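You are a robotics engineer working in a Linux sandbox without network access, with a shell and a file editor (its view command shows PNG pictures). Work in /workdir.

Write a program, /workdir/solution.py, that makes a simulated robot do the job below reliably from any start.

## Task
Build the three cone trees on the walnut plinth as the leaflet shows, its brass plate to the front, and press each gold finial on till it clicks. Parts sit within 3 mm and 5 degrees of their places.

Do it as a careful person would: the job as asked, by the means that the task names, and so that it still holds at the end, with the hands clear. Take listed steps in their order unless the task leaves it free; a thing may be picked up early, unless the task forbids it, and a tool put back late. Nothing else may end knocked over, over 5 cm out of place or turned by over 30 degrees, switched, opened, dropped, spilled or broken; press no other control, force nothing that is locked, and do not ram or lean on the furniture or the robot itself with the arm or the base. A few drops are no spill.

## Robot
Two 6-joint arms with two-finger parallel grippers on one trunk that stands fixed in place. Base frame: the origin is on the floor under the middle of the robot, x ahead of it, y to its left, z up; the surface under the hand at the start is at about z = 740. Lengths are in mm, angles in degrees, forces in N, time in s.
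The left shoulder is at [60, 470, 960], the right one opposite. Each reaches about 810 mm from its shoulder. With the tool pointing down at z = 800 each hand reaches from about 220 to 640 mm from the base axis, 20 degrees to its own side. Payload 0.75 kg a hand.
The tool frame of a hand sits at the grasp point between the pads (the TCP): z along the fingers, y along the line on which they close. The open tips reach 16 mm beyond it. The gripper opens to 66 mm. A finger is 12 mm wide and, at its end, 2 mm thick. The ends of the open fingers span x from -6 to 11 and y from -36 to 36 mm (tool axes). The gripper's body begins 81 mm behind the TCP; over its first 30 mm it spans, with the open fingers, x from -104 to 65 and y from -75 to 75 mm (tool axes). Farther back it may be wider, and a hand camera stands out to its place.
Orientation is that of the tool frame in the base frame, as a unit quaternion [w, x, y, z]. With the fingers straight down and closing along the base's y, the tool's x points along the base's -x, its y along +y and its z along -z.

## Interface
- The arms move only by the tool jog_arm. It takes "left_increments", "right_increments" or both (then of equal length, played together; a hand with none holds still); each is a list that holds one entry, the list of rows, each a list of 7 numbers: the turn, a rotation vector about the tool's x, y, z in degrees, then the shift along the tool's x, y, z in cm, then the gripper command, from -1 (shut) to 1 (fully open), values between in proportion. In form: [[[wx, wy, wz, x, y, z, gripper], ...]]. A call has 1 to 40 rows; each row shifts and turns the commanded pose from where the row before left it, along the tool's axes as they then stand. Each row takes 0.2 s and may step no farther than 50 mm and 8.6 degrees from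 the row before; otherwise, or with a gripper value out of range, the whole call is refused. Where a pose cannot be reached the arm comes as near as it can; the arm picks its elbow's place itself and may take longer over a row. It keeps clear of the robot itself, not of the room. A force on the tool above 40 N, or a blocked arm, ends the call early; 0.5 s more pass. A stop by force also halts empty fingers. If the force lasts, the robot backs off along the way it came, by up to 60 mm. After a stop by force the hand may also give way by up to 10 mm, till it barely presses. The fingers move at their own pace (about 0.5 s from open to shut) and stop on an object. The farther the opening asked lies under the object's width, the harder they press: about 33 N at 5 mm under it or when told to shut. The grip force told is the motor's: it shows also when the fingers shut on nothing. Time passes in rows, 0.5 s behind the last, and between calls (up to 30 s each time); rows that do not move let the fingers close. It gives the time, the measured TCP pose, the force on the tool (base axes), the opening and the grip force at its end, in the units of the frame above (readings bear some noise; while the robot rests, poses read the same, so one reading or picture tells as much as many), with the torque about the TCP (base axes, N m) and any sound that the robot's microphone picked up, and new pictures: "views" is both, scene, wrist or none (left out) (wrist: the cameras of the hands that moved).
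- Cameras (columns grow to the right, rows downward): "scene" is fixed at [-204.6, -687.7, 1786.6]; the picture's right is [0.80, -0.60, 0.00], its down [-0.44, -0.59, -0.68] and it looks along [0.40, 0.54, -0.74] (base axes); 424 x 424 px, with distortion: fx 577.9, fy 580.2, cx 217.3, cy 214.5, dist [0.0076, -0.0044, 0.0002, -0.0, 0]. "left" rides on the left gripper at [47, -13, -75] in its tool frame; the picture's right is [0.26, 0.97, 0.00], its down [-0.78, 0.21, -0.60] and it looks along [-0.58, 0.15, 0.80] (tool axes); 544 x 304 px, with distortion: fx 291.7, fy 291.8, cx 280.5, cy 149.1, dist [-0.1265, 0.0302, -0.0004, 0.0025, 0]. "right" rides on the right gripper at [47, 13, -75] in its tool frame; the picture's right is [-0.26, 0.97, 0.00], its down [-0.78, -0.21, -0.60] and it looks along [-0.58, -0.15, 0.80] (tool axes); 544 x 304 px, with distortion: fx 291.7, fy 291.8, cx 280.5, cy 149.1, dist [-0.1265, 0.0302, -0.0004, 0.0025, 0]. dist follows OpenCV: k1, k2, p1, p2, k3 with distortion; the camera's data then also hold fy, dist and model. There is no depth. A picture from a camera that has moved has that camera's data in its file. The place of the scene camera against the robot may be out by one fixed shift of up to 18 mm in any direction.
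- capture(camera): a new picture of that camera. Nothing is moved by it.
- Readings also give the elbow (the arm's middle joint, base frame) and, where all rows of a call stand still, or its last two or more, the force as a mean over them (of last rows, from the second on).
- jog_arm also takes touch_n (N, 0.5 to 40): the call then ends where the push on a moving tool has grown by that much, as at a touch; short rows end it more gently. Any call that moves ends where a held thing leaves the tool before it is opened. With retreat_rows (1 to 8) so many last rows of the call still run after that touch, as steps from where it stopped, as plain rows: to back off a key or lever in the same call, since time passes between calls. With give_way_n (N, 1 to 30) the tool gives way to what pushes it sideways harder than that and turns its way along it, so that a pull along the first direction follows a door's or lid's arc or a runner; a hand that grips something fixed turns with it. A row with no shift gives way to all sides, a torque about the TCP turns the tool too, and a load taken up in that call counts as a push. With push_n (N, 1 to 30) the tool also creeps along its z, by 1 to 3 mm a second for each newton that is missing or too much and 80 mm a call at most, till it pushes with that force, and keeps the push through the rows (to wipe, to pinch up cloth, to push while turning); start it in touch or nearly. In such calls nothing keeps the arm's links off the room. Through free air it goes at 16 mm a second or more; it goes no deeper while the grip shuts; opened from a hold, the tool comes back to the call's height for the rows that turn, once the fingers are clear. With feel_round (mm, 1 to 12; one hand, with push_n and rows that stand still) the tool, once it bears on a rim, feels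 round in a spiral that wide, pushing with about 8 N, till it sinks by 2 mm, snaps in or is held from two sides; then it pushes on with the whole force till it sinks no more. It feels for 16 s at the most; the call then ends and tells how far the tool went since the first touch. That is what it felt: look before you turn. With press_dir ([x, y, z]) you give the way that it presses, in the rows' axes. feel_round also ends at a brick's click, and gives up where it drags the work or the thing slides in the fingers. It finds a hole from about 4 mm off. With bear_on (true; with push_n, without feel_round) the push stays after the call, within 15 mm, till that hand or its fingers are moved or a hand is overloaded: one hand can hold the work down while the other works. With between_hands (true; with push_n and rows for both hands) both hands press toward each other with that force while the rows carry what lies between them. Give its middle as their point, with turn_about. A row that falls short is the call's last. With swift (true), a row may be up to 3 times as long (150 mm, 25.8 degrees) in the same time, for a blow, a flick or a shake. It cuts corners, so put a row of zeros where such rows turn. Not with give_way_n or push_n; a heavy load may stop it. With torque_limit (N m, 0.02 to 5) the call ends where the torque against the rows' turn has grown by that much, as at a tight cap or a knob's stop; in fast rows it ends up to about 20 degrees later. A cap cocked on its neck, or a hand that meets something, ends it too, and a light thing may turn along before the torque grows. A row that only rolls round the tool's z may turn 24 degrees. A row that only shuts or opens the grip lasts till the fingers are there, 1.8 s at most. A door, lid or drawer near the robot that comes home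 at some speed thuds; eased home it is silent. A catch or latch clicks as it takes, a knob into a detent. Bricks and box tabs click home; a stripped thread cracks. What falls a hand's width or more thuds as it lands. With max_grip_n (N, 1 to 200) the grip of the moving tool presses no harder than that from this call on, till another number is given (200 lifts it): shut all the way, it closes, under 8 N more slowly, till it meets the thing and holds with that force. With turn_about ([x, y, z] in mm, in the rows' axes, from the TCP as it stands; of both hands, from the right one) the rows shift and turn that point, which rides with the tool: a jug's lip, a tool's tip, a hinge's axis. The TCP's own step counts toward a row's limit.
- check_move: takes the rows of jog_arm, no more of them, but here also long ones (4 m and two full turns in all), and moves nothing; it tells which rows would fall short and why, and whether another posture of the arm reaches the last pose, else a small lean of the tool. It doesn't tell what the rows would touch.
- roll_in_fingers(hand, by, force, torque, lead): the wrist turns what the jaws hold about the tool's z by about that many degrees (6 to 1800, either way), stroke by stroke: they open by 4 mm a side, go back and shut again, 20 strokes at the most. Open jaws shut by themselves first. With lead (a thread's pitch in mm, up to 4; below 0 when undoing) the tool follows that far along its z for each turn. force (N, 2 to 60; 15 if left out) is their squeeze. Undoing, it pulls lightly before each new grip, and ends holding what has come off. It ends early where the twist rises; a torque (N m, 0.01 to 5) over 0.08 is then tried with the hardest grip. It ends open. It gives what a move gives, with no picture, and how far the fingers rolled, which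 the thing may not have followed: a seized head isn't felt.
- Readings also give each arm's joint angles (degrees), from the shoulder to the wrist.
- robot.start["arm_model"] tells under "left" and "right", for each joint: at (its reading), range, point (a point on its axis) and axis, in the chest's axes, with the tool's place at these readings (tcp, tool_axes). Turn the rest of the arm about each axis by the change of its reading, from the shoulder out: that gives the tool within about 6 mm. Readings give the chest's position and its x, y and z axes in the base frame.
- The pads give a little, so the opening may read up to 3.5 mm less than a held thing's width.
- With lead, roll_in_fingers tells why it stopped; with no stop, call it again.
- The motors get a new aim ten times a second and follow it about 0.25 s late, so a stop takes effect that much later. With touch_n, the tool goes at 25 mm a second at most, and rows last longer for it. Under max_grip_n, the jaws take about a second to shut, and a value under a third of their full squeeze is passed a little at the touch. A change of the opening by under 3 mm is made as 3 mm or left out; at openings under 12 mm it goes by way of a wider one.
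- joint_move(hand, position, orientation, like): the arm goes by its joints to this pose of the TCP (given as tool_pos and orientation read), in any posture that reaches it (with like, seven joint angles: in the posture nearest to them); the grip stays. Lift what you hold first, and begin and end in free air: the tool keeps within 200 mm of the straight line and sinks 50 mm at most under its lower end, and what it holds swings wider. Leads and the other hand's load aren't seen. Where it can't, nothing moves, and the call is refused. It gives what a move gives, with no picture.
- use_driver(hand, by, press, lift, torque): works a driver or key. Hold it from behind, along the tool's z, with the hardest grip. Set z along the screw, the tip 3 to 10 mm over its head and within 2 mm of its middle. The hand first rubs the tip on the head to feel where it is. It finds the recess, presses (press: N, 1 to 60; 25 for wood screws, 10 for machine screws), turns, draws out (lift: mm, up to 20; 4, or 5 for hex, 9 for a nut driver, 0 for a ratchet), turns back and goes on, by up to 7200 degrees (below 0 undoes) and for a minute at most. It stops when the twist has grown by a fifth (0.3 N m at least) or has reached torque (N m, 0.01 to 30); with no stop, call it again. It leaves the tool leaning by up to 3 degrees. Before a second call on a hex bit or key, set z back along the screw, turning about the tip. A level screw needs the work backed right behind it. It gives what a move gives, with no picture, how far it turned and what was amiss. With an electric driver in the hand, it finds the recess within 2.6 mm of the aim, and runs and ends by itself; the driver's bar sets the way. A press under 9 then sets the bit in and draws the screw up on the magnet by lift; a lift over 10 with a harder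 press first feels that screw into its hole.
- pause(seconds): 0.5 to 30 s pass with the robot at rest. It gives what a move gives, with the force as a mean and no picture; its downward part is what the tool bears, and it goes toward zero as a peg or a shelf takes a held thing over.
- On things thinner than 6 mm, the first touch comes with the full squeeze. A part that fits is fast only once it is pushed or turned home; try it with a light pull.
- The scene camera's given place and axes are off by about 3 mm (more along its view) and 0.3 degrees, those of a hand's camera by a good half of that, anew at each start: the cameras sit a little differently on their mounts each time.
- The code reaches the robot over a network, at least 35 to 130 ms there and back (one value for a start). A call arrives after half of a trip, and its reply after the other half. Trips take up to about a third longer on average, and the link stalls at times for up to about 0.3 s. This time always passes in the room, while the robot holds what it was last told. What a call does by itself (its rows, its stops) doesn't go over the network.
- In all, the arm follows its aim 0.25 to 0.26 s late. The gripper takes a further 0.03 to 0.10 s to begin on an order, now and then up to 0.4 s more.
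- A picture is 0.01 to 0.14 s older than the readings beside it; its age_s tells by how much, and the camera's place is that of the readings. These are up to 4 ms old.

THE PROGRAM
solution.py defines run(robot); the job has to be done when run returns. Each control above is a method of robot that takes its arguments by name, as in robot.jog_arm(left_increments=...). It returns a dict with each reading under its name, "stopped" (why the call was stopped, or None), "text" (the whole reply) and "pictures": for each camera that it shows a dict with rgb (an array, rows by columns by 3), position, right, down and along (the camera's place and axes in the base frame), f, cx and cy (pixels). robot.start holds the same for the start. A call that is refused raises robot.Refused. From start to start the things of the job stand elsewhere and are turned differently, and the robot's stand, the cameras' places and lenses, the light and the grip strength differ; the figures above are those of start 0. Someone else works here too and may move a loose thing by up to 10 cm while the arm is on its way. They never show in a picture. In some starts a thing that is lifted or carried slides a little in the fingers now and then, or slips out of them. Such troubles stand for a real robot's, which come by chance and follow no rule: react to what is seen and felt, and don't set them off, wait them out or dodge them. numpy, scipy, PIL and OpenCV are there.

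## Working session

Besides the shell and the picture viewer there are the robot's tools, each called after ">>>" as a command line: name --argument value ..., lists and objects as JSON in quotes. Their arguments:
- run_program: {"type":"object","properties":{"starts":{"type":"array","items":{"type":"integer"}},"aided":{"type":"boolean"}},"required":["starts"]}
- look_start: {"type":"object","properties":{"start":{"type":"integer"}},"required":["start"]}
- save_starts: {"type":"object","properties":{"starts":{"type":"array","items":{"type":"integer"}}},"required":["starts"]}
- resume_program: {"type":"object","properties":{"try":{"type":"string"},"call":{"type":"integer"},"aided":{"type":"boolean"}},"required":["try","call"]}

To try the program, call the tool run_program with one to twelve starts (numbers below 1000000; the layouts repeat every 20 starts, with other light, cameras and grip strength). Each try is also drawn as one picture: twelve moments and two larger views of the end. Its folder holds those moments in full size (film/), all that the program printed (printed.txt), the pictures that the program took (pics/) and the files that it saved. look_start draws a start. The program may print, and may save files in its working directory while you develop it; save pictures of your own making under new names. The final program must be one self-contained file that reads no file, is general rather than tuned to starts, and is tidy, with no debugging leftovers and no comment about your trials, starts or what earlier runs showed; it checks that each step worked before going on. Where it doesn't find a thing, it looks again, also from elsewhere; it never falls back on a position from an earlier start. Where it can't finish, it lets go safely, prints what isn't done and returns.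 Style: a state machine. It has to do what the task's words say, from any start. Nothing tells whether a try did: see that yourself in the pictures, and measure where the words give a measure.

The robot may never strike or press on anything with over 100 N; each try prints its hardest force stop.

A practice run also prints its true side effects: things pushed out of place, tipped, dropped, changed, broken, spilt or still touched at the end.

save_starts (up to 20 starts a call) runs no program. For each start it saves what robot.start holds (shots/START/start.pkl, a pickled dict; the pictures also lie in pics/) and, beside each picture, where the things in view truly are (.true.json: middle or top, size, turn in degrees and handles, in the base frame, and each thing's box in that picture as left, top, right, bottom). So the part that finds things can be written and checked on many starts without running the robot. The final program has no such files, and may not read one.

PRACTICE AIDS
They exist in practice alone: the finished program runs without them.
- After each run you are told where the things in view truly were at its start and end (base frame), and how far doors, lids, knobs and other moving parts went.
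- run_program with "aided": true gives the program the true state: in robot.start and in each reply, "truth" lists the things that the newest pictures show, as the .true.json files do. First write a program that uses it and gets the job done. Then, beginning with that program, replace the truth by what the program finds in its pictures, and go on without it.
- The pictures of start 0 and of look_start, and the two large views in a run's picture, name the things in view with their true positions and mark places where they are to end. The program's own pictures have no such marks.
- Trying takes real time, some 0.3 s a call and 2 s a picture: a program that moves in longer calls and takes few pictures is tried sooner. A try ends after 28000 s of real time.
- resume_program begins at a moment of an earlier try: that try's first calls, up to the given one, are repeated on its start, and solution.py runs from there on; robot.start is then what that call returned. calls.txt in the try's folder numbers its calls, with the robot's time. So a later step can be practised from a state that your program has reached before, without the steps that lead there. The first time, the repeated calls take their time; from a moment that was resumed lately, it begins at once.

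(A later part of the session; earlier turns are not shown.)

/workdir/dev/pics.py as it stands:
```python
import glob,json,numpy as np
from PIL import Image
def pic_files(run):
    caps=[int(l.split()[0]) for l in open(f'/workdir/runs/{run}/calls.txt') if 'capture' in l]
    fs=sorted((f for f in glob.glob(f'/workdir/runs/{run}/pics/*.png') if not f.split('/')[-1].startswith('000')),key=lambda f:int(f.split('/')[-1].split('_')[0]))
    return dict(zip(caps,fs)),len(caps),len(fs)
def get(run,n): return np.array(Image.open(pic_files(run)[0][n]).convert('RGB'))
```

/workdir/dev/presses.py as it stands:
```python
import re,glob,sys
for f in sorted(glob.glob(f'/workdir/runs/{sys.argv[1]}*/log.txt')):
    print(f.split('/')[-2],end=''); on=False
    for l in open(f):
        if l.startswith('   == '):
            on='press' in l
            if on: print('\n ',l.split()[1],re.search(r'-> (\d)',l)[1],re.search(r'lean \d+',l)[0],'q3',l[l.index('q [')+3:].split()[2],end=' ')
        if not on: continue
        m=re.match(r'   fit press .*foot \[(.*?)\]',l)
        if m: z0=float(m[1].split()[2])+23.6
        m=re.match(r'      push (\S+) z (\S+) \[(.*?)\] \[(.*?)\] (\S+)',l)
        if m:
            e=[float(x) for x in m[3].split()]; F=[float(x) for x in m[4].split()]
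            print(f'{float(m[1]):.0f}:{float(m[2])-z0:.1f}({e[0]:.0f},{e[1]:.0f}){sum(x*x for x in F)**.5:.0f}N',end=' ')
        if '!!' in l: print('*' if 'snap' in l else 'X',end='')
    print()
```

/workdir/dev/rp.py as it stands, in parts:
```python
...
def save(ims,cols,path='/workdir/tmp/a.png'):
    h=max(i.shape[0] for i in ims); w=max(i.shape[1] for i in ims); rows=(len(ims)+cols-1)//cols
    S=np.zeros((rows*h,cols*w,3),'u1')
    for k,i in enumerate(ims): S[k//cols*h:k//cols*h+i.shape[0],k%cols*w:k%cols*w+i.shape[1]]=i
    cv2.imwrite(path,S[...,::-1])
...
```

```bash
cd /workdir && cat runs/040_start210/printed.txt | head -30; sed -n 790,900p runs/040_start210/calls.txt | cut -c1-150
```

```text
trouble: the small disc is no longer where it was
trouble: the tree was not seen
trouble: the tree was not seen
trouble: the tree was not seen
trouble: the tree was not seen
trouble: the tree was not seen
trouble: the tree was not seen
trouble: the tree was not seen
trouble: the tree was not seen
trouble: the tree was not seen
trouble: the tree was not seen
trouble: the tree was not seen
trouble: the tree was not seen
trouble: the tree was not seen
trouble: the tree was not seen
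trouble: the tree was not seen
trouble: the tree was not seen
not done: the middle tree's finial has not clicked
790 1106.5 s jog_arm
791 1107.5 s jog_arm
792 1108.6 s jog_arm
793 1109.7 s jog_arm
794 1110.7 s jog_arm
795 1111.8 s jog_arm
796 1112.8 s jog_arm
797 1113.9 s jog_arm
798 1115.0 s jog_arm
799 1116.0 s jog_arm
800 1116.8 s jog_arm
801 1117.7 s jog_arm
802 1118.7 s jog_arm
803 1119.5 s jog_arm
804 1120.4 s jog_arm
805 1121.2 s jog_arm
806 1122.1 s jog_arm
807 1123.1 s jog_arm
808 1124.6 s jog_arm
809 1126.8 s jog_arm
810 1127.0 s capture
811 1132.7 s jog_arm
812 1137.8 s jog_arm
813 1137.9 s capture
814 1140.4 s jog_arm
815 1140.5 s capture
816 1144.8 s jog_arm
817 1146.1 s jog_arm
818 1146.2 s capture
819 1147.7 s jog_arm
820 1148.8 s jog_arm
821 1149.6 s jog_arm
822 1150.5 s jog_arm
823 1152.3 s jog_arm
824 1154.2 s jog_arm
825 1154.3 s capture
826 1159.1 s jog_arm
827 1159.2 s capture
828 1160.1 s jog_arm
829 1161.0 s jog_arm
830 1161.8 s jog_arm
831 1162.7 s jog_arm
832 1163.5 s jog_arm
833 1164.4 s jog_arm
834 1165.2 s jog_arm
835 1166.1 s jog_arm
836 1167.1 s jog_arm
837 1168.2 s jog_arm
838 1169.6 s jog_arm
839 1171.7 s jog_arm
840 1171.8 s capture
841 1177.0 s jog_arm
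842 1181.8 s jog_arm
843 1182.9 s jog_arm
844 1183.0 s capture
845 1184.9 s jog_arm
846 1185.7 s jog_arm
847 1186.6 s jog_arm
848 1187.5 s jog_arm
849 1188.6 s jog_arm
850 1190.4 s jog_arm
851 1192.3 s jog_arm
852 1193.1 s jog_arm
853 1195.8 s jog_arm
854 1198.0 s jog_arm
855 1198.2 s capture
856 1202.6 s jog_arm
857 1203.6 s jog_arm
858 1203.8 s capture
859 1205.7 s jog_arm
860 1206.6 s jog_arm
861 1207.5 s jog_arm
862 1208.3 s jog_arm
863 1209.3 s jog_arm
864 1211.2 s jog_arm
865 1213.0 s jog_arm
866 1214.9 s jog_arm
867 1216.8 s jog_arm
868 1218.7 s jog_arm
869 1219.7 s jog_arm
870 1221.0 s jog_arm
871 1223.2 s jog_arm
872 1223.3 s capture
873 1224.6 s jog_arm
874 1224.7 s capture
875 1226.6 s jog_arm
876 1227.4 s jog_arm
877 1228.3 s jog_arm
878 1229.2 s jog_arm
879 1230.3 s jog_arm
880 1232.2 s jog_arm
881 1234.0 s jog_arm
882 1236.0 s jog_arm
883 1237.8 s jog_arm
884 1239.9 s jog_arm
885 1241.1 s jog_arm
886 1242.3 s jog_arm
887 1244.6 s jog_arm
888 1244.7 s capture
889 1250.4 s jog_arm
890 1255.1 s jog_arm
891 1255.2 s capture
892 1258.1 s jog_arm
893 1258.2 s capture
894 1262.0 s jog_arm
895 1263.0 s jog_arm
896 1263.2 s capture
897 1264.6 s jog_arm
898 1265.7 s jog_arm
899 1266.5 s jog_arm
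900 1267.4 s jog_arm
```

```bash
cd /workdir && cat runs/040_start212/printed.txt | head -30; wc -l runs/040_start212/calls.txt; python3 dev/presses.py 026; grep -n "snap" runs/02[346]*/log.txt | head -60
```

```text
trouble: the finial is no longer where it was
trouble: the finial is no longer where it was
trouble: the finial is no longer where it was
trouble: the finial is no longer where it was
trouble: the finial is no longer where it was
trouble: the finial is no longer where it was
trouble: the finial is no longer where it was
trouble: the finial is no longer where it was
trouble: the finial is no longer where it was
trouble: the fingers missed the finial
trouble: the finial is no longer where it was
trouble: the finial is no longer where it was
1934 runs/040_start212/calls.txt
026_start43
026_start45
026_start52
  right 0 lean 1 q3 83.6 2:14.3(-2,-1)6N 3:13.6(-1,0)8N *4:12.5(-1,-0)7N 
  right 1 lean 6 q3 53.6 2:15.6(-2,-0)21N 3:14.4(-1,-1)18N 4:14.8(-2,-0)9N 6:14.1(-2,-0)18N 8:14.1(-2,-1)2N 9:14.1(-2,-1)3N 10:14.3(-2,-2)13N 12:15.5(-2,-2)11N 14:15.0(-2,-2)17N 15:14.7(-2,-2)15N 16:14.4(-1,0)7N 18:13.9(-1,0)10N 20:13.8(-1,0)8N 21:13.1(-1,0)12N *22:10.4(-2,-0)11N 
  left 2 lean 0 q3 77.3 2:14.0(-1,-0)7N 3:13.6(-0,-1)10N 4:13.5(-1,-1)13N 6:13.1(-2,0)9N 8:13.0(-2,0)10N *9:13.8(-1,0)23N 
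026_start61
  right 0 lean 0 q3 89.2 2:14.6(0,-1)3N 3:13.6(0,-1)11N 4:13.3(0,-1)12N 6:12.6(0,0)19N 8:12.6(1,-0)17N 9:12.6(1,-1)14N *10:11.7(0,-2)18N 
  right 2 lean 10 q3 45.4 2:16.1(-1,-1)20N 3:15.8(-0,-1)17N 4:13.8(-2,-2)20N 6:13.6(0,-2)13N 8:13.4(-0,-3)3N 9:13.5(-1,-3)4N 10:13.8(-1,-2)11N 12:14.8(-1,-1)18N 14:14.7(-1,-1)5N 15:14.3(-1,-1)5N 16:13.2(-1,-1)16N 18:11.7(-2,-0)13N 20:9.7(-1,-0)19N 21:9.6(-1,-0)20N 22:9.0(-1,-1)22N 24:9.1(-2,-2)14N 26:9.1(-2,-2)17N 27:8.9(-1,-2)18N 28:8.8(-1,-2)20N X30:-18.3(-4,-5)13N 
  left 2 lean 10 q3 44.2 2:15.6(-1,0)21N 3:16.3(-2,1)6N 4:13.3(-1,0)18N 6:14.1(-2,1)5N 8:14.1(-2,1)3N 9:12.5(-2,1)12N 10:13.1(-2,1)18N 12:12.9(-2,1)7N 14:8.2(-2,2)7N 15:1.3(-2,2)1N 
  right 2 lean 9 q3 45. 2:13.5(-0,-1)21N 3:11.0(-0,-2)17N 4:2.2(-1,-2)19N 
  right 1 lean 1 q3 63.4 *2:14.8(1,-2)11N 
026_start70
  left 1 lean 5 q3 50.9 2:14.4(-1,-0)20N 3:14.0(-1,0)19N 4:13.9(-1,1)5N 6:14.8(-1,0)5N 8:15.0(-2,1)4N 9:19.6(-2,1)16N 10:21.8(-2,2)17N 12:23.2(-1,2)18N 14:22.6(-1,2)16N 15:19.5(0,1)19N 16:13.2(-0,1)9N *18:12.5(-1,0)8N 
  right 0 lean 0 q3 57.5 2:13.7(-0,-1)6N 3:13.3(0,-0)17N *4:12.1(0,-0)9N 
  left 2 lean 1 q3 77.4 2:16.1(0,0)4N 3:14.1(-1,0)5N 4:12.2(-1,0)8N 6:10.8(0,-0)16N 8:9.1(-0,-0)20N 9:9.1(-0,-0)18N *10:8.0(-1,0)20N 
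026_start76
  right 0 lean 0 q3 70. 2:14.3(-0,-1)6N 3:12.6(0,0)8N 4:12.4(1,1)11N 6:12.4(1,-0)10N 8:12.5(1,-1)11N *9:11.4(1,-1)12N 
  left 1 lean 2 q3 57.1 2:15.5(-0,1)17N 3:15.2(-2,-0)14N 4:13.4(-1,-0)17N 6:12.0(-1,-0)7N 8:9.1(-1,-0)14N 9:8.8(-1,-0)12N 10:7.8(-1,-0)18N *12:5.6(-1,-0)15N 
  left 2 lean 1 q3 88.4 2:15.2(0,0)4N 3:11.8(-1,1)5N 4:10.6(-0,0)14N *6:9.4(-0,0)15N 
runs/023_start44/log.txt:555:      !! 905 None ['heard: snap']
runs/023_start44/log.txt:586:      !! 940 None ['heard: snap']
runs/024_start48/log.txt:409:      !! 786 None ['heard: snap']
runs/024_start48/log.txt:546:      !! 951 None ['heard: snap']
runs/024_start50/log.txt:540:      !! 988 None ['heard: snap']
runs/024_start50/log.txt:610:      !! 1083 None ['heard: snap']
runs/024_start50/log.txt:682:      !! 1181 None ['heard: snap']
runs/024_start56/log.txt:412:      !! 802 None ['heard: snap']
runs/026_start52/log.txt:442:      !! 792 None ['heard: snap']
runs/026_start52/log.txt:493:      !! 843 None ['heard: snap']
runs/026_start52/log.txt:536:      !! 888 None ['heard: snap']
runs/026_start61/log.txt:455:      !! 788 None ['heard: snap']
runs/026_start61/log.txt:582:      !! 923 None ['heard: snap']
runs/026_start70/log.txt:502:      !! 893 None ['heard: snap']
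runs/026_start70/log.txt:543:      !! 937 None ['heard: snap']
runs/026_start70/log.txt:587:      !! 982 None ['heard: snap']
runs/026_start76/log.txt:506:      !! 884 None ['heard: snap']
runs/026_start76/log.txt:551:      !! 931 None ['heard: snap']
runs/026_start76/log.txt:593:      !! 978 None ['heard: snap']
```

```bash
cd /workdir && cat > /tmp/a.py <<'E'
import sys; sys.path.insert(0,'dev')
from pics import *
m,a,b=pic_files('040_start210'); print(a,b,[k for k in m if 760<k<900])
ns=[813,815,818,825,827,840,844,855,872]
ims=[get('040_start210',n) for n in ns]
rows=[np.hstack(ims[i:i+3]) for i in (0,3,6)]
Image.fromarray(np.vstack(rows)).save('tmp/s210.png')
E
python3 /tmp/a.py
```

```text
563 563 [773, 775, 777, 780, 787, 789, 810, 813, 815, 818, 825, 827, 840, 844, 855, 858, 872, 874, 888, 891, 893, 896]
```

View /workdir/tmp/s210.png

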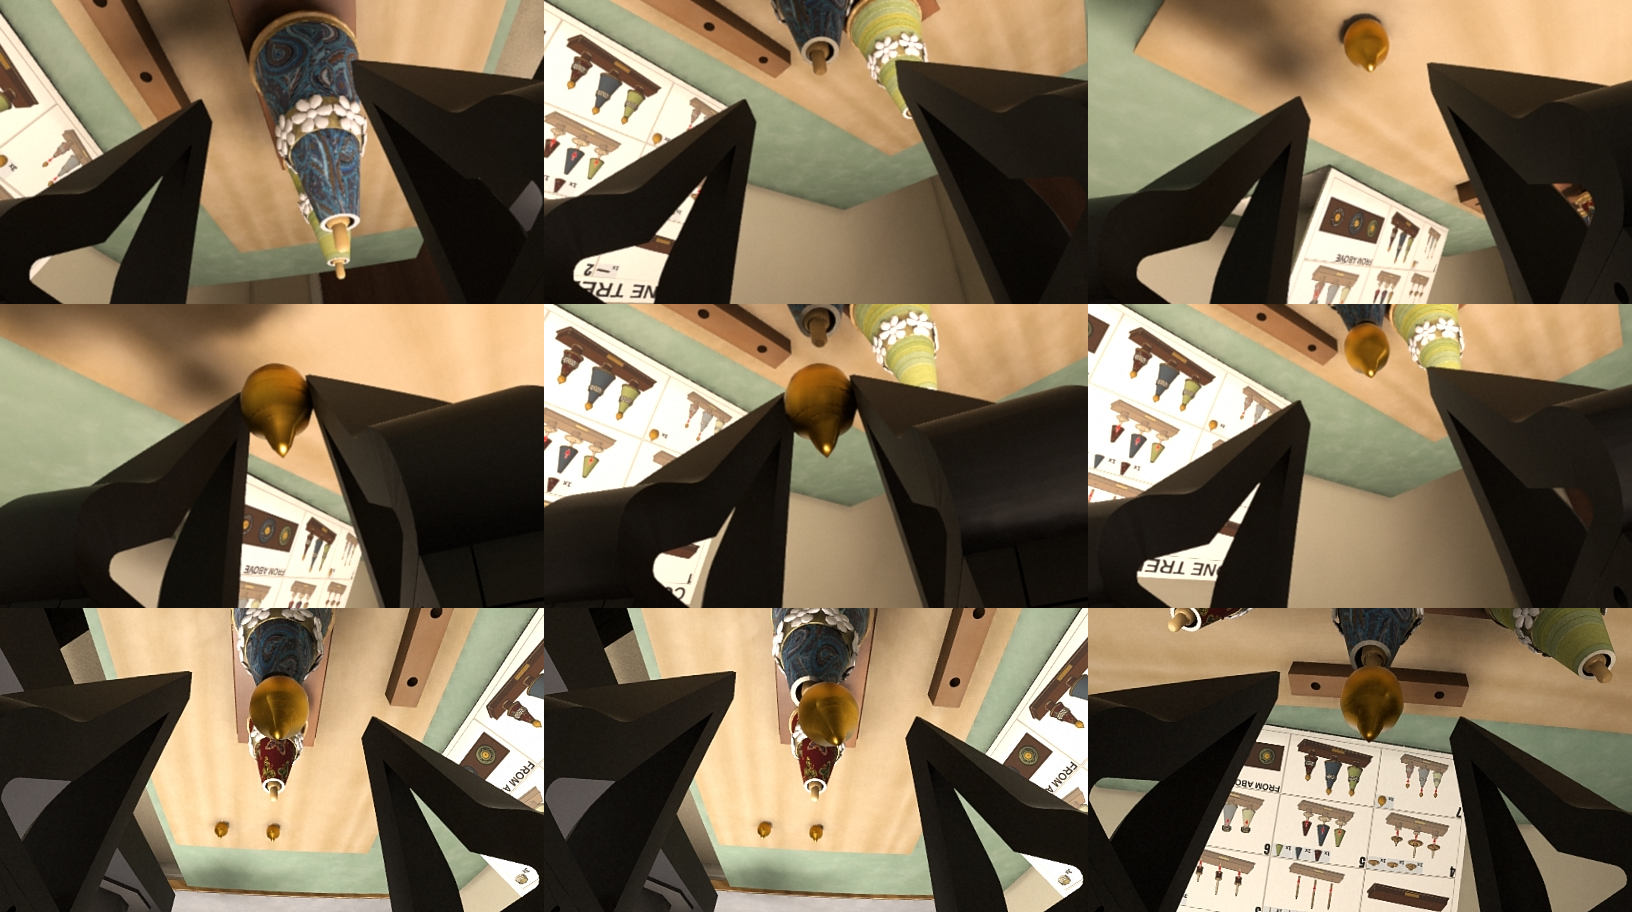

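```bash
cd /workdir
grep -n -A14 "fit see_top\|fit tenon_in" runs/023_start44/log.txt | sed -n 1,5p >/dev/null; sed -n 535,640p runs/023_start44/log.txt | cut -c1-230
```

```text
   == right finial [ 493.3 -325.7  746.3] tilt 0 -> 1 None lean 25 q [  9.8  33.6 106.2  37.2  34.2 -92.2]
[872 t1238 c75] approach
      go right 1 [  6.   23.7 108.5  31.   41.3 -87.8] miss [ 2.9 -3.7  2.2]
   fit approach d [0.6 1.6 0.4] foot [ 493.9 -324.2  746.7] tilt 0.2 sup 0.61 T[495.0, -330.0, 761.0] 0
[875 t1251 c75] grasp
   grip [ 4.4  0.  10.2] lean 25.3 open 21.8 y off 1.6
[883 t1261 c75] carry
   held 884 [5.3 0.3 7.4] lean 26.6 side -0.4 sup 0.70 open 21.8 mid [ 492.4 -325.9  805.5] T[495.0, -330.0, 803.0] 0
[884 t1261 c75] sight
      go right 2 [56.  35.4 67.9 -3.9 60.2 -2.5] miss [ 2.6 -1.9 -5.9]
   held 886 [5.2 0.3 7.4] lean 26.3 side -0.5 sup 0.61 open 21.8 mid [384.5  -5.  908.2] T[389.0, -8.0, 905.0] 9
      go right 2 [61.4 38.1 55.6 -0.4 59.7 -6.7] miss [ 0.  -0.  -7.7]
   held 888 [5.3 0.4 7.3] lean 26.5 side -0.5 sup 0.59 open 21.8 mid [354.4  73.  958.9] T[359.0, 70.0, 956.0] 2
   fit see_mark d [1.1 4.3 0.2] foot [401.   43.4 933.3] tilt 1.2 sup 0.43 T[359.0, 70.0, 956.0] 2
[888 t1269 c75] mate
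      go right 2 [56.9 38.4 52.6 -1.9 62.7 -3.3] miss [-1.5  2.9 -5.3]
   held 890 [5.3 0.4 7.3] lean 26.5 side -0.5 sup 0.68 open 21.8 mid [399.4  46.1 971.5] T[404.0, 43.0, 968.0] 1
      sink 897 False 792:(-1.8 0.5 -3.4) 952:(1.5 1.0 -3.2) 949:(1.2 0.2 -2.9) 947:(0.1 1.3 -0.4) 944:(1.5 0.2 2.5) 941:(2.3 1.6 4.8) 940:(0.2 1.5 5.6) 940:(-0.3 1.1 5.6)
      sink 903 True 947:(-1.7 -1.9 -1.9) 952:(-2.3 -3.4 -6.7) 949:(-2.2 -3.0 -3.6) 947:(-0.3 -0.6 -1.0) 943:(0.1 -0.1 -1.0) 941:(-0.1 0.4 -1.2)
      push 3.0 z 956.6 [-0.9 -0.7 -3.9] [-3.8 -5.4  3.7] 21.8
      !! 905 None ['heard: snap']
      push 4.5 z 955.5 [-0.1  0.5 -1.1] [ 3.2  5.8 11.3] 21.8
[905 t1286 c75] release
   fit see_seated d [-0.8  0.9  3.4] foot [399.9  43.3 935.1] tilt 1.4 sup 0.78 T[404.0, 40.0, 948.0] 1
[909 t1291 c75] choose
   == right finial [ 313.5 -326.9  746.5] tilt 0 -> 0 None lean 10 q [ 24.   17.  135.7  18.2  26.7 -94.5]
[909 t1291 c76] approach
      go right 1 [ 21.9   4.1 134.9  13.   39.6 -89.8] miss [-1.5  2.8  2.1]
   fit approach d [-0.2  1.4  0.2] foot [ 313.3 -325.5  746.6] tilt 0.1 sup 0.44 T[404.0, 40.0, 948.0] 1
[912 t1296 c76] grasp
   grip [3.3 0.  8.7] lean 9.9 open 21.6 y off -0.4
[917 t1304 c76] carry
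   held 918 [4.6 0.3 5.7] lean 9.0 side -0.3 sup 0.68 open 21.6 mid [ 311.2 -326.4  807.9] T[404.0, 40.0, 948.0] 1
[918 t1304 c76] sight
      go right 2 [ 57.   38.1  65.3  -3.2  75.  -24. ] miss [-0.4 -2.6 -5.8]
   held 920 [4.3 0.2 5.8] lean 12.7 side -1.2 sup 0.58 open 21.6 mid [351.5 -34.5 891.2] T[404.0, 40.0, 948.0] 1
      go right 3 [ 49.5  35.2  69.4  -4.4  77.6 -19.3] miss [-0.9  1.3 -1. ]
   held 922 [4.4 0.2 5.9] lean 12.6 side -1.4 sup 0.55 open 21.6 mid [392.3 -97.4 896.2] T[404.0, 40.0, 948.0] 1
   fit see_mark d [-0.7  2.9 -0.2] foot [402.5 -60.4 892.7] tilt 0.4 sup 0.53 T[404.0, 40.0, 948.0] 1
[922 t1310 c76] mate
      go right 2 [ 49.9  30.6  71.1   0.1  66.7 -20.6] miss [-1.2  0.1 -5. ]
   held 924 [4.3 0.2 5.8] lean 12.4 side -1.1 sup 0.63 open 21.6 mid [401.3 -60.1 931.2] T[404.0, 40.0, 948.0] 1
      sink 931 True 792:(-1.5 0.9 -1.9) 912:(-0.2 1.1 -0.1) 909:(0.0 0.5 -0.1) 906:(-0.0 0.1 1.6) 905:(-0.1 0.4 0.2) 903:(0.9 0.7 0.1) 900:(0.5 0.3 0.1) 898:(0.0 0.4 -0.3)
      push 3.0 z 915.5 [ 0.2  0.1 -0.6] [1.5 2.3 7.7] 21.6
      push 4.5 z 915.1 [-0.2 -0.7 -0.4] [-2.8 -1.9  8. ] 21.6
      push 6.0 z 915.0 [-0.3 -0.7 -0.1] [ 0.5  0.9 11.7] 21.6
      push 7.5 z 914.3 [-0.6 -0.6 -0.7] [-2.  -1.1 12.4] 21.6
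      push 9.0 z 913.6 [-0.4 -0.6 -0.7] [ 2.9  4.2 16. ] 21.1
      push 10.5 z 913.4 [-0.1 -0.7 -0.2] [-1.7 -1.1 14.1] 21.1
      push 12.0 z 913.0 [ 1.  -2.  -0.4] [-1.8 -1.3 15.2] 21.1
      push 13.5 z 912.6 [ 1.  -2.1 -0.4] [-0.2  0.2 18. ] 21.1
      !! 940 None ['heard: snap']
      push 15.0 z 907.9 [-0.8 -2.8 -4.7] [-1.2 -2.2 16.4] 21.1
[940 t1326 c76] release
   fit see_seated d [0.3 1.2 2.7] foot [402.6 -61.2 894.2] tilt 1.4 sup 0.59 T[404.0, 40.0, 948.0] 1
[944 t1332 c77] choose
   == right finial [ 397.  -314.9  757.3] tilt 90 -> 2 None lean 45 q [  3.   29.  137.9 101.9  39.9  19. ]
[944 t1332 c77] approach
      go right 1 [ -6.   17.1 143.1  86.2  42.6  29.4] miss [1.7 3.9 2.4]
   fit approach d [-0.3 -0.7  0.1] foot [ 396.9 -315.7  757.4] tilt 90.3 sup 0.76 T[404.0, 40.0, 948.0] 1
[947 t1340 c77] grasp
   grip [1.5 0.  9.4] lean 45.1 open 21.8 y off -2.1
[952 t1347 c77] carry
   held 953 [2.1 0.1 9.4] lean 45.1 side 0.0 sup 0.65 open 21.8 mid [ 391.2 -328.3  800.3] T[404.0, 40.0, 948.0] 1
[953 t1347 c77] sight
      go right 2 [ 56.9  46.8  45.8   6.4  51.3 -16. ] miss [  0.3  -0.9 -15. ]
   held 955 [2.5 0.2 8.4] lean 43.9 side -0.3 sup 0.61 open 21.8 mid [414.5 108.6 947.5] T[404.0, 40.0, 948.0] 1
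   TROUBLE 955 a move was refused: row 5 steps farther than a row can; nothing moved
[955 t1356 c77] recover
[956 t1357 c77] carry
   held 957 [2.6 0.3 8.2] lean 43.9 side -0.3 sup 0.62 open 21.8 mid [414.4 108.4 947.4] T[404.0, 40.0, 948.0] 1
[957 t1357 c77] sight
   TROUBLE 957 a move was refused: row 6 steps farther than a row can; nothing moved
[957 t1357 c77] recover
[958 t1359 c77] survey
      go right 2 [ -1.1 -26.1 114.9  -3.   91.3  -0.3] miss [ 1.   2.2 -5.4]
      go left 1 [  3.2 -28.5 121.1  -2.7  94.1  -6.9] miss [-1.1  0.9  2.5]
      go left 1 [ 27.    2.9  87.3   7.2 105.8  28. ] miss [-1.  -0.5 -0.5]
      go left 1 [ 34.   34.4  48.5   8.5  93.1 104.9] miss [-0.2 -1.8 -3.3]
      go left 1 [63.   8.7 84.1  4.9 92.6 43.1] miss [-1.3 -1.5 -1.5]
      go left 1 [57.4  7.7 78.3 -1.  91.3 -3.4] miss [ 1.1 -2.4  2.9]
      go left 1 [ 48.3   7.2  79.7  -3.  100.7 -12.5] miss [ 0.3 -0.7  1.6]
      go left 1 [ 56.1  12.4  79.1  -6.9  94.6 -34.4] miss [ 1.2 -0.5 -2. ]
      go left 1 [ 64.   29.6  61.3 -36.3 108.2 -62.6] miss [-0.1 -1.9 -2.5]
      go left 1 [ 38.7  33.8  45.3  -0.9  99.2 -81.9] miss [ 2.5 -1.2 -4.4]
      go left 1 [ -3.7  10.7  75.8   0.   92.  -93.8] miss [ 1.3  0.7 -6.4]
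      go left 1 [  9.9 -26.1 125.9 -21.5  74.4 -95.6] miss [ 0.6  2.1 -1.5]
      go left 1 [ -1.5 -27.4 114.6  -1.1  90.2  -1.8] miss [-3.2  1.3  0.2]
      go right 1 [  2.8 -27.8 122.2  -5.   95.9  -6.7] miss [-3.5 -1.5 -3.8]
   held 984 [2.6 0.3 8.1] lean 43.8 side -0.4 sup 0.67 open 21.8 mid [ 235.2 -471.4 1030.7] T[404.0, 40.0, 948.0] 1
      go right 1 [ 26.6   3.1  88.6   5.4 107.3  28.4] miss [-3.5  0.1 -6.3]
   held 986 [2.6 0.2 8.4] lean 43.8 side -0.4 sup 0.63 open 21.8 mid [ 324.1 -309.7 1058.1] T[404.0, 40.0, 948.0] 1
      go right 1 [ 33.9  35.3  47.5   6.1  95.8 105.5] miss [ 0.1  3.  -5.7]
   held 988 [2.6 0.3 8.1] lean 43.8 side -0.3 sup 0.69 open 21.8 mid [ 479.7 -155.7 1008.9] T[404.0, 40.0, 948.0] 1
      go right 1 [62.6  9.4 84.1  2.4 94.1 43.8] miss [ 0.7  3.4 -6.1]
   held 990 [2.6 0.3 8.2] lean 43.9 side -0.3 sup 0.71 open 21.8 mid [ 219.5 -126.6 1028.1] T[404.0, 40.0, 948.0] 1
      go right 1 [57.3  7.7 79.1 -3.3 93.  -2.5] miss [-1.   1.6 -0.6]
   held 992 [2.6 0.3 8.1] lean 44.0 side -0.2 sup 0.53 open 21.8 mid [ 278.4 -138.5 1063.5] T[404.0, 40.0, 948.0] 1
      go right 1 [ 48.    7.3  79.8  -5.3 102.2 -11.7] miss [1.6 1.5 1.4]
   held 994 [2.6 0.3 8.1] lean 43.8 side -0.3 sup 0.63 open 21.8 mid [ 310.4 -210.2 1065.4] T[404.0, 40.0, 948.0] 1
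      go right 1 [ 55.8  12.5  78.8  -9.2  96.8 -33.7] miss [ 1.7  0.8 -0.1]
   held 996 [2.6 0.3 8.2] lean 44.0 side -0.1 sup 0.60 open 21.8 mid [ 301.3 -160.  1033.7] T[404.0, 40.0, 948.0] 1
      go right 1 [ 63.6  29.3  61.5 -38.7 110.  -62.2] miss [ 0.6  0.8 -1. ]
   held 998 [2.6 0.3 8.2] lean 43.9 side -0.3 sup 0.70 open 21.8 mid [ 352.7 -142.6 1034.4] T[404.0, 40.0, 948.0] 1
      go right 1 [ 38.6  33.6  45.3  -3.4 101.4 -80.9] miss [ 1.2  0.6 -2.1]
   held 1000 [2.5 0.3 8.3] lean 43.9 side -0.3 sup 0.48 open 21.8 mid [ 461.  -159.8 1032.2] T[404.0, 40.0, 948.0] 1
```

```bash
cd /workdir && for s in 48 50 56; do echo == $s; awk '/== .* finial/{on=1} on' runs/024_start$s/log.txt | grep -v "go \|fit \|^\[" | cut -c1-200 | grep -v stock | head -70; done | head -150
```

```text
== 48
   == right finial [ 339.7 -377.4  757. ] tilt 90 -> 2 None lean 45 q [ 28.4  44.9  94.8 -12.2  82.9  -9.1]
   grip [ 4.1  0.  10.2] lean 45.2 open 22.0 y off 0.5
   held 756 [ 3.5  0.8 10.2] lean 45.1 side 0.1 sup 0.43 open 22.0 mid [ 351.  -365.1  801.8] T[445.0, -380.0, 761.0] 0
   held 758 [ 3.6  0.6 10.2] lean 44.9 side -0.1 sup 0.48 open 22.0 mid [353.6  87.7 946.3] T[445.0, -380.0, 761.0] 0
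      sink 762 True 802:(0.8 0.8 0.3) 933:(0.1 1.5 0.5) 930:(-0.4 0.6 0.6) 927:(0.0 0.5 -4.1) 921:(0.2 -0.3 -1.4)
      sink 763 True 917:(-0.3 -0.3 -1.8)
   held 764 [ 3.5  0.6 10.4] lean 45.2 side 0.0 sup 0.48 open 22.0 mid [352.1  90.7 930.1] T[445.0, -380.0, 761.0] 0
   book 2 finial True
   == left press finial [352.2  91.  915.1] tilt 1 -> 2 None lean 10 q [ 52.   21.6  85.6  -0.1  64.9 -29.5]
      push 1.5 z 954.8 [-0.5 -0.3 -1.2] [-1.9  1.9  5.2] 13.2
      push 3.0 z 954.8 [ 0.8 -0.1 -0. ] [ 2.5 -4.2 11.7] 13.2
      push 4.5 z 954.8 [ 0.8  0.2 -0. ] [ 3.1 -3.6 13. ] 13.2
      push 6.0 z 954.4 [ 0.1  1.7 -0.4] [-3.7  4.3 10.6] 13.2
      push 7.5 z 954.4 [0.2 1.7 0. ] [-0.1 -0.9 14. ] 13.2
      push 9.0 z 954.1 [ 0.5  2.  -0.3] [-0.3 -0.1 15. ] 13.2
      !! 786 None ['heard: snap']
      push 10.5 z 953.1 [ 0.7  1.7 -1. ] [-2.1  3.9 14.7] 13.4
      !! 788 stopped in row 3 (left hand): the held thing left the tool; the commanded pose is now the measured one []
   TROUBLE 788 the left arm stopped early: stopped in row 3 (left hand): the held thing left the tool; the commanded pose is now the measured one
   == right finial [ 440.  -384.7  746. ] tilt 0 -> 0 None lean 10 q [  9.8  26.4 116.2  14.4  30.4 -61.3]
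   grip [2.6 0.  9.2] lean 9.9 open 21.3 y off 0.2
   held 851 [2.8 0.6 8.8] lean 10.3 side 0.0 sup 0.56 open 21.3 mid [ 438.  -384.   806.3] T[443.0, -381.0, 806.0] 1
   held 853 [ 0.8 -0.1 13.8] lean 21.3 side -1.0 sup 0.50 open 21.3 mid [ 358.9 -119.2  927. ] T[358.0, -118.0, 931.0] 1
      sink 858 True 791:(-1.6 -0.1 -0.4) 912:(0.3 0.1 -3.8) 909:(-1.2 0.2 -1.4) 906:(-0.9 0.4 -1.2) 903:(-1.1 -0.4 -0.8) 900:(0.3 -0.8 -1.3)
      sink 860 True 896:(0.7 0.0 1.5) 894:(0.1 -0.2 -1.3)
   held 861 [2.9 0.6 8.4] lean 8.6 side -0.4 sup 0.70 open 21.3 mid [ 350.6 -122.2  912.3] T[353.0, -119.0, 911.0] 14
   TROUBLE 861 the finial has slid in the fingers
   held 866 [3.1 0.6 8.1] lean 8.7 side -0.2 sup 0.67 open 21.3 mid [ 349.5 -123.4  935.5] T[352.0, -120.0, 934.0] 13
   held 868 [3.1 0.6 7.7] lean 12.3 side -1.1 sup 0.67 open 21.3 mid [ 324.5 -154.2  896.7] T[328.0, -151.0, 895.0] 1
   held 870 [ 3.5  0.5 10.9] lean -16.2 side -1.1 sup 0.56 open 21.3 mid [323.4 -63.3 907.3] T[326.0, -60.0, 909.0] 9
   held 872 [3.4 0.7 7.6] lean 8.1 side -1.0 sup 0.58 open 21.3 mid [ 353.2 -119.4  939. ] T[355.0, -116.0, 938.0] 25
   TROUBLE 872 the finial has slid in the fingers
   held 899 [3.  0.6 7.9] lean 8.3 side -0.7 sup 0.64 open 21.1 mid [ 274.9 -447.6 1017.2] T[279.0, -445.0, 1016.0] 14
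   held 901 [3.4 0.7 7.6] lean 8.2 side -0.8 sup 0.66 open 21.1 mid [ 313.5 -338.8 1049.5] T[317.0, -336.0, 1048.0] 25
   held 903 [3.3 0.7 7.6] lean 8.7 side -0.8 sup 0.74 open 21.1 mid [ 447.7 -191.6 1033.5] T[450.0, -187.0, 1032.0] 22
   held 905 [3.4 0.8 7.5] lean 8.2 side -0.8 sup 0.68 open 21.1 mid [ 235.8 -171.9 1028.5] T[239.0, -170.0, 1027.0] 24
   held 907 [3.3 0.7 7.5] lean 8.7 side -0.8 sup 0.70 open 21.1 mid [ 269.9  -99.1 1053.1] T[273.0, -96.0, 1051.0] 1
   held 909 [3.4 0.8 7.4] lean 8.4 side -0.7 sup 0.55 open 21.1 mid [ 331.3 -246.5 1071.5] T[336.0, -243.0, 1070.0] 15
   held 911 [3.4 0.8 7.5] lean 8.4 side -0.6 sup 0.65 open 21.1 mid [ 333.  -171.4 1036.4] T[337.0, -168.0, 1035.0] 15
   held 913 [3.2 0.7 7.6] lean 8.6 side -0.6 sup 0.64 open 21.1 mid [ 318.4 -138.5 1021. ] T[322.0, -135.0, 1020.0] 43
   held 915 [3.4 0.7 7.5] lean 8.7 side -0.7 sup 0.73 open 21.1 mid [ 470.2 -147.  1019. ] T[474.0, -142.0, 1017.0] 5
   held 917 [3.4 0.7 7.5] lean 8.7 side -0.7 sup 0.76 open 21.1 mid [ 460.8 -542.8 1063.8] T[467.0, -538.0, 1062.0] 7
   held 919 [3.1 0.6 7.7] lean 8.4 side -0.7 sup 0.67 open 21.1 mid [ 256.4 -471.4 1014.2] T[263.0, -468.0, 1012.0] 23
   held 921 [3.3 0.7 7.6] lean 8.5 side -0.7 sup 0.77 open 21.1 mid [ 276.8 -479.4 1064.2] T[282.0, -476.0, 1063.0] 9
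   held 923 [3.4 0.6 7.6] lean 7.5 side -1.1 sup 0.44 open 21.1 mid [ 326.  -109.2  924.2] T[329.0, -106.0, 923.0] 4
   held 925 [3.4 0.7 7.6] lean 7.7 side -0.8 sup 0.54 open 21.1 mid [334.5 -75.2 915.3] T[337.0, -72.0, 914.0] 4
   held 927 [3.3 0.7 7.6] lean 8.1 side -0.8 sup 0.54 open 21.1 mid [ 350.4 -120.8  936.6] T[354.0, -117.0, 935.0] 0
      sink 933 True 905:(-1.6 -1.9 -2.8) 913:(-1.1 -1.5 -1.4) 921:(-0.6 -1.0 -1.0) 911:(0.8 0.1 -0.3) 908:(0.5 -0.2 -0.5) 906:(-0.3 -0.3 -2.4) 901:(0.2 0.1 1.2) 898:(0.2 0.6 1.1) 896:(0.2 0.5 0.8)
      sink 934 True 894:(1.3 -0.4 1.0)
   held 935 [3.2 0.6 7.6] lean 9.8 side -1.5 sup 0.65 open 21.1 mid [ 352.8 -120.9  910.5] T[356.0, -118.0, 909.0] 1
   book 0 finial True
   == right press finial [ 352.3 -121.6  896.4] tilt 0 -> 0 None lean 10 q [53.5 18.9 92.8 -8.1 59.8 47.9]
      push 1.5 z 934.7 [-0.   0.8 -0.5] [1.4 1.4 5.9] 13.4
      !! 951 None ['heard: snap']
      push 3.0 z 932.5 [-1.7  0.2 -2.2] [2.2 1.4 6.4] 13.0
   == right finial [ 260.  -383.2  746.2] tilt 0 -> 1 None lean 35 q [   3.3   24.5  133.4   28.8   51.8 -159.7]
   grip [ 1.5  0.  10.1] lean 34.9 open 22.0 y off 1.8
   held 970 [1.7 0.5 9.8] lean 34.8 side 0.0 sup 0.55 open 22.0 mid [ 259.9 -381.8  807.4] T[354.0, 94.0, 928.0] 0
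   held 972 [ 1.7  0.5 10.1] lean 34.9 side -0.0 sup 0.51 open 22.0 mid [351.3 -13.7 965.5] T[354.0, 94.0, 928.0] 0
      sink 978 True 791:(0.9 0.2 0.2) 953:(0.3 0.9 0.1) 950:(0.6 0.2 1.2) 947:(0.5 0.4 0.3) 945:(-0.6 0.5 0.4) 942:(-0.1 -0.6 0.1) 940:(0.1 -0.5 -1.3)
      sink 979 True 936:(0.1 -0.2 -0.0)
   held 980 [ 1.6  0.4 10.1] lean 34.9 side -0.1 sup 0.48 open 22.0 mid [353.4 -13.9 951.4] T[354.0, 94.0, 928.0] 0
   book 1 finial True
   == right press finial [353.7 -14.4 935. ] tilt 1 -> 1 None lean 11 q [57.6 32.9 62.3  0.2 73.4 -1.4]
      push 1.5 z 975.0 [-0.2 -0.1 -1.3] [ 0.6 -0.7  3.6] 13.0
      !! 996 None ['heard: thud']
      push 3.0 z 968.5 [-2.8 -1.3 -6.4] [-4.2 -6.4  0. ] 12.5
      !! 997 None ['heard: thud']
      push 4.5 z 960.9 [-1.6 -1.  -7.6] [0.6 1.4 3.3] 12.5
   TROUBLE 1002 the tree was not seen
== 50
   == right finial [ 493.  -328.4  746.4] tilt 0 -> 1 None lean 25 q [  9.6  33.4 106.5  37.5  33.9 -90.1]
   grip [3.  0.  9.6] lean 25.2 open 21.8 y off 0.2
   held 891 [ 3.1 -0.1  9.6] lean 25.5 side 0.1 sup 0.74 open 21.8 mid [ 494.  -326.8  806.8] T[495.0, -330.0, 806.0] 0
   held 893 [ 3.1 -0.1  9.5] lean 25.4 side 0.0 sup 0.70 open 21.8 mid [407.1  39.1 966.5] T[409.0, 37.0, 965.0] 1
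      sink 899 True 791:(-0.4 0.6 0.1) 952:(1.3 -0.5 0.1) 949:(0.1 0.2 -0.2) 947:(0.3 0.5 1.5) 946:(-0.0 -0.4 -0.6) 943:(-0.3 0.6 -1.1) 941:(-0.5 -1.2 -1.8)
      sink 900 True 936:(0.5 -1.3 0.4)
   held 901 [ 3.  -0.1  9.6] lean 25.3 side 0.0 sup 0.67 open 21.8 mid [406.4  38.6 952.5] T[408.0, 36.0, 951.0] 1
   book 1 finial True
   == left press finial [405.2  38.4 935.6] tilt 1 -> 1 None lean 17 q [ 47.2  32.   64.9  12.6  69.3 -45.9]
      push 1.5 z 976.4 [-1.1 -0.1 -2.8] [ 2.1 -1.8  3.9] 11.9
      push 3.0 z 972.8 [-0.2  1.1 -3.6] [ 1.6 -2.8  4.9] 12.2
      push 4.5 z 965.8 [-1.   2.1 -7.1] [ 2.2 -1.2  5.1] 11.9
   TROUBLE 924 the finial did not click
   == left press finial [404.8  37.7 935.8] tilt 1 -> 1 None lean 10 q [51.8 35.2 58.1 -0.7 75.8  1.7]
      push 1.5 z 977.2 [-0.2  0.3 -0.9] [ 10.5 -12.5   4.2] 12.9
      push 3.0 z 974.9 [-0.5  0.8 -2.3] [ 11.1 -14.1   3.5] 13.2
      push 4.5 z 974.7 [-0.6  0.7 -0.2] [  9.2 -11.4   5.7] 13.2
      push 6.0 z 973.8 [-1.1  0.4 -0.9] [0.9 0.3 9.1] 13.9
      !! 988 None ['heard: snap']
      push 7.5 z 971.9 [-1.   0.1 -1.9] [ 4.4 -5.3 13.6] 14.2
      !! 990 stopped in row 3 (left hand): the held thing left the tool; the commanded pose is now the measured one []
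   TROUBLE 990 the left arm stopped early: stopped in row 3 (left hand): the held thing left the tool; the commanded pose is now the measured one
   == right finial [ 403.1 -328.7  746. ] tilt 0 -> 0 None lean 10 q [ 18.9  24.8 119.6  13.5  31.5 -71.7]
   grip [3.8 0.  9.4] lean 9.9 open 21.8 y off 0.8
   held 1053 [ 3.7 -0.1  9. ] lean 10.4 side -0.1 sup 0.61 open 21.8 mid [ 403.1 -327.   805.6] T[405.0, -330.0, 805.0] 0
   held 1055 [ 3.7 -0.2  9.1] lean 10.0 side -0.2 sup 0.62 open 21.8 mid [404.9 -65.7 930.4] T[407.0, -68.0, 929.0] 1
      sink 1061 True 791:(-1.4 0.7 -1.3) 912:(0.7 0.6 1.5) 909:(0.1 -0.1 0.5) 907:(-0.3 -0.0 -0.1) 904:(-0.2 0.3 0.1) 902:(0.2 0.3 -0.4) 899:(0.1 -0.0 -0.2)
      sink 1062 True 896:(0.0 -0.5 -0.6)
   held 1063 [ 3.6 -0.1  9.2] lean 9.8 side 0.1 sup 0.62 open 21.8 mid [403.2 -64.7 910.7] T[405.0, -67.0, 910.0] 1
   book 0 finial True
   == right press finial [403.  -65.3 896.2] tilt 0 -> 0 None lean 10 q [ 49.4  31.9  71.7   1.   66.7 -18.8]
      push 1.5 z 935.0 [-0.7 -0.1 -1.8] [-8.2 -7.7  1. ] 13.2
      push 3.0 z 934.9 [-0.2  0.1 -0.1] [1.5 2.7 7.3] 12.9
      push 4.5 z 934.5 [ 0.   0.2 -0.4] [0.1 2.  9.5] 13.2
      push 6.0 z 934.0 [ 0.8 -0.7 -0.5] [2.8 2.7 9.6] 13.5
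      push 7.5 z 933.5 [ 0.8 -0.8 -0.5] [ 3.9  5.3 14.8] 13.9
      !! 1083 None ['heard: snap']
      push 9.0 z 932.5 [ 0.5 -1.  -1. ] [ 3.8  3.6 13. ] 13.9
      !! 1085 stopped in row 4 (right hand): the held thing left the tool; the commanded pose is now the measured one []
   TROUBLE 1085 the right arm stopped early: stopped in row 4 (right hand): the held thing left the tool; the commanded pose is now the measured one
   == right finial [ 313.3 -328.8  746.3] tilt 0 -> 2 None lean 45 q [  11.2   37.3  111.3   25.8   70.9 -155. ]
   grip [ 2.5  0.  10.1] lean 45.0 open 21.8 y off 0.3
   held 1148 [ 2.6 -0.2  9.9] lean 44.7 side -0.1 sup 0.64 open 21.8 mid [ 312.8 -326.8  806.9] T[406.0, -67.0, 908.0] 0
   held 1150 [ 2.7 -0.1  9.8] lean 44.9 side -0.0 sup 0.59 open 21.8 mid [405.4 140.8 942.4] T[407.0, 37.0, 948.0] 1
      sink 1157 True 791:(0.1 -0.2 0.4) 933:(0.3 0.3 0.4) 930:(0.8 0.9 3.1) 927:(0.6 0.2 0.6) 926:(0.3 0.3 0.6) 923:(0.0 -0.0 -1.4) 921:(1.3 -0.1 0.8) 918:(-0.3 0.7 -0.1)
      sink 1158 True 916:(-0.7 -0.4 -0.3)
   held 1159 [ 2.6 -0.1  9.9] lean 45.0 side 0.0 sup 0.60 open 21.8 mid [404.6 143.2 930.3] T[407.0, 37.0, 948.0] 1
   book 2 finial True
   == left press finial [404.2 143.3 914.7] tilt 1 -> 2 None lean 11 q [47.2 22.3 83.8 -9.5 67.9 59.9]
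      push 1.5 z 955.2 [-0.6  0.  -2. ] [-3.6  4.9  1.8] 13.2
      push 3.0 z 954.8 [-0.8 -1.1 -0.4] [ 1.6 -1.8  7.1] 13.2
      push 4.5 z 954.4 [-0.9 -1.  -0.4] [0.2 0.  7.4] 13.5
      push 6.0 z 953.8 [-1.5 -1.8 -0.6] [-1.6  2.   8. ] 13.9
      push 7.5 z 953.0 [-2.1 -1.9 -0.8] [ 4.  -3.3 14.9] 14.2
      push 9.0 z 952.3 [-3.1 -2.5 -0.8] [-1.3  0.9 12.4] 14.5
      !! 1181 None ['heard: snap']
      push 10.5 z 951.6 [-2.  -0.8 -0.7] [ 1.3 -2.  16.5] 14.9
      !! 1182 stopped in row 3 (left hand): the held thing left the tool; the commanded pose is now the measured one []
   TROUBLE 1182 the left arm stopped early: stopped in row 3 (left hand): the held thing left the tool; the commanded pose is now the measured one
   == left press finial [404.2 142.8 915. ] tilt 1 -> 2 None lean 11 q [45.6 20.2 86.9 -5.2 63.  27.2]
      push 1.5 z 953.9 [-0.4 -0.2 -2.2] [-0.4  0.3  2.6] 13.2
      push 3.0 z 952.1 [-0.9 -1.4 -1.8] [ 3.3 -3.5 10.3] 13.2
      push 4.5 z 951.7 [-0.3 -0.9 -0.4] [ 4.  -3.5 11.2] 13.5
      push 6.0 z 951.7 [-0.8 -0.9 -0. ] [ 2.9 -2.3 12.1] 13.5
      push 7.5 z 951.5 [-1.  -0.9 -0.2] [ 0.7 -0.5 11.6] 13.9
      push 9.0 z 951.0 [-1.6 -0.5 -0.5] [ 0.6  0.4 13. ] 13.9
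      push 10.5 z 950.6 [-1.7 -0.5 -0.4] [ 4.8 -4.6 17.8] 14.5
      push 12.0 z 950.0 [-1.7 -0.3 -0.6] [ 0.1 -0.4 17.7] 14.9
      push 13.5 z 950.0 [-1.8 -0.3 -0. ] [ 3.1 -3.3 21.6] 14.9
      push 15.0 z 949.9 [-1.7 -0.4 -0.1] [ 0.6  1.3 23.6] 14.9
== 56
   == right finial [ 358.3 -327.5  746.1] tilt 0 -> 0 None lean 10 q [ 20.8  20.  129.2  17.   28.  -75.2]
   grip [ 3.2  0.  10.2] lean 10.1 open 21.6 y off 1.6
   held 772 [ 3.4  0.4 10.1] lean 10.5 side -0.0 sup 0.71 open 21.6 mid [ 359.5 -326.3  806.5] T[440.0, -347.0, 757.0] 90
   held 774 [ 3.4  0.4 10.1] lean 9.8 side -0.3 sup 0.59 open 21.6 mid [358.6 -68.3 930.1] T[440.0, -347.0, 757.0] 90
      sink 780 True 791:(0.5 0.4 -0.1) 912:(0.3 1.0 0.2) 909:(-0.2 0.3 0.4) 906:(0.2 -0.9 0.0) 904:(0.5 -0.3 -1.4) 901:(-0.6 1.3 0.6) 899:(1.0 0.4 0.1)
      sink 781 True 896:(0.2 1.2 -0.7)
   held 782 [ 3.3  0.4 10.1] lean 10.2 side 0.1 sup 0.64 open 21.6 mid [358.2 -64.6 911.1] T[440.0, -347.0, 757.0] 90
```

```bash
cd /workdir && grep -n "thud" runs/0[23]*/log.txt | grep -v "^runs/025" | cut -c1-170; ls runs/024_start48 | head -20; grep -n -A12 "!! 996" runs/024_start48/log.txt | cut -c1-220
```

```text
runs/023_start44/log.txt:733:      !! 1121 stopped in row 1 (right hand): the force on the tool passed its limit at 200 N (the readings are from after the stop); the comm
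runs/023_start45/log.txt:425:      !! 712 stopped in row 11 (right hand): the held thing left the tool; the commanded pose is now the measured one ['heard: thud']
runs/024_start43/log.txt:280:      !! 617 stopped in row 32 (right hand): the held thing left the tool; the commanded pose is now the measured one ['heard: thud']
runs/024_start48/log.txt:583:      !! 996 None ['heard: thud']
runs/024_start48/log.txt:585:      !! 997 None ['heard: thud']
runs/024_start52/log.txt:334:      !! 712 stopped in row 20 (right hand): the held thing left the tool; the commanded pose is now the measured one ['heard: thud']
runs/026_start45/log.txt:545:      !! 939 None ['heard: thud']
runs/026_start45/log.txt:679:      !! 1152 None ['heard: thud']
runs/031_start100/log.txt:493:      !! 816 None ['heard: thud']
runs/031_start106/log.txt:462:      !! 837 None ['heard: thud, thud']
runs/031_start106/log.txt:464:      !! 838 stopped in row 1 (left hand): the force on the tool passed its limit at 172 N (the readings are from after the stop); the comma
calls.txt
film.png
fits.pkl
log.txt
printed.txt
solution.py
state_1051.pkl
state_1104.pkl
state_1157.pkl
state_120.pkl
state_1210.pkl
state_1263.pkl
state_1316.pkl
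state_1369.pkl
state_1422.pkl
state_1475.pkl
state_1528.pkl
state_158.pkl
state_1581.pkl
state_1634.pkl
583:      !! 996 None ['heard: thud']
584-      push 3.0 z 968.5 [-2.8 -1.3 -6.4] [-4.2 -6.4  0. ] 12.5
585-      !! 997 None ['heard: thud']
586-      push 4.5 z 960.9 [-1.6 -1.  -7.6] [0.6 1.4 3.3] 12.5
587-   fit measured d [-3.2  5.3  1.4] foot [349.9  -8.8 935.7] tilt 1.3 sup 0.18 T[354.0, 94.0, 928.0] 0
588-   TROUBLE 1002 the tree was not seen
589-[1002 t1316 c54] recover
590-[1004 t1319 c54] survey
591-      go right 1 [ -2.8 -26.7 114.2   1.1  90.8  -1.5] miss [-1.5 -0.8 -0.3]
592-      go left 1 [  4.2 -27.6 121.1  -6.9  96.8  -5.7] miss [-0.2  0.8  0.5]
593-      go left 1 [ 27.4   3.9  87.1   3.3 108.   29.1] miss [ 1.6 -0.4 -3.6]
594-      go left 1 [ 34.4  35.4  47.3   4.4  96.3 105.9] miss [ 1.  -1.1 -3.9]
595-      go left 1 [63.8  8.8 84.2 -0.  95.1 44.3] miss [-1.4  0.9  0.4]
```

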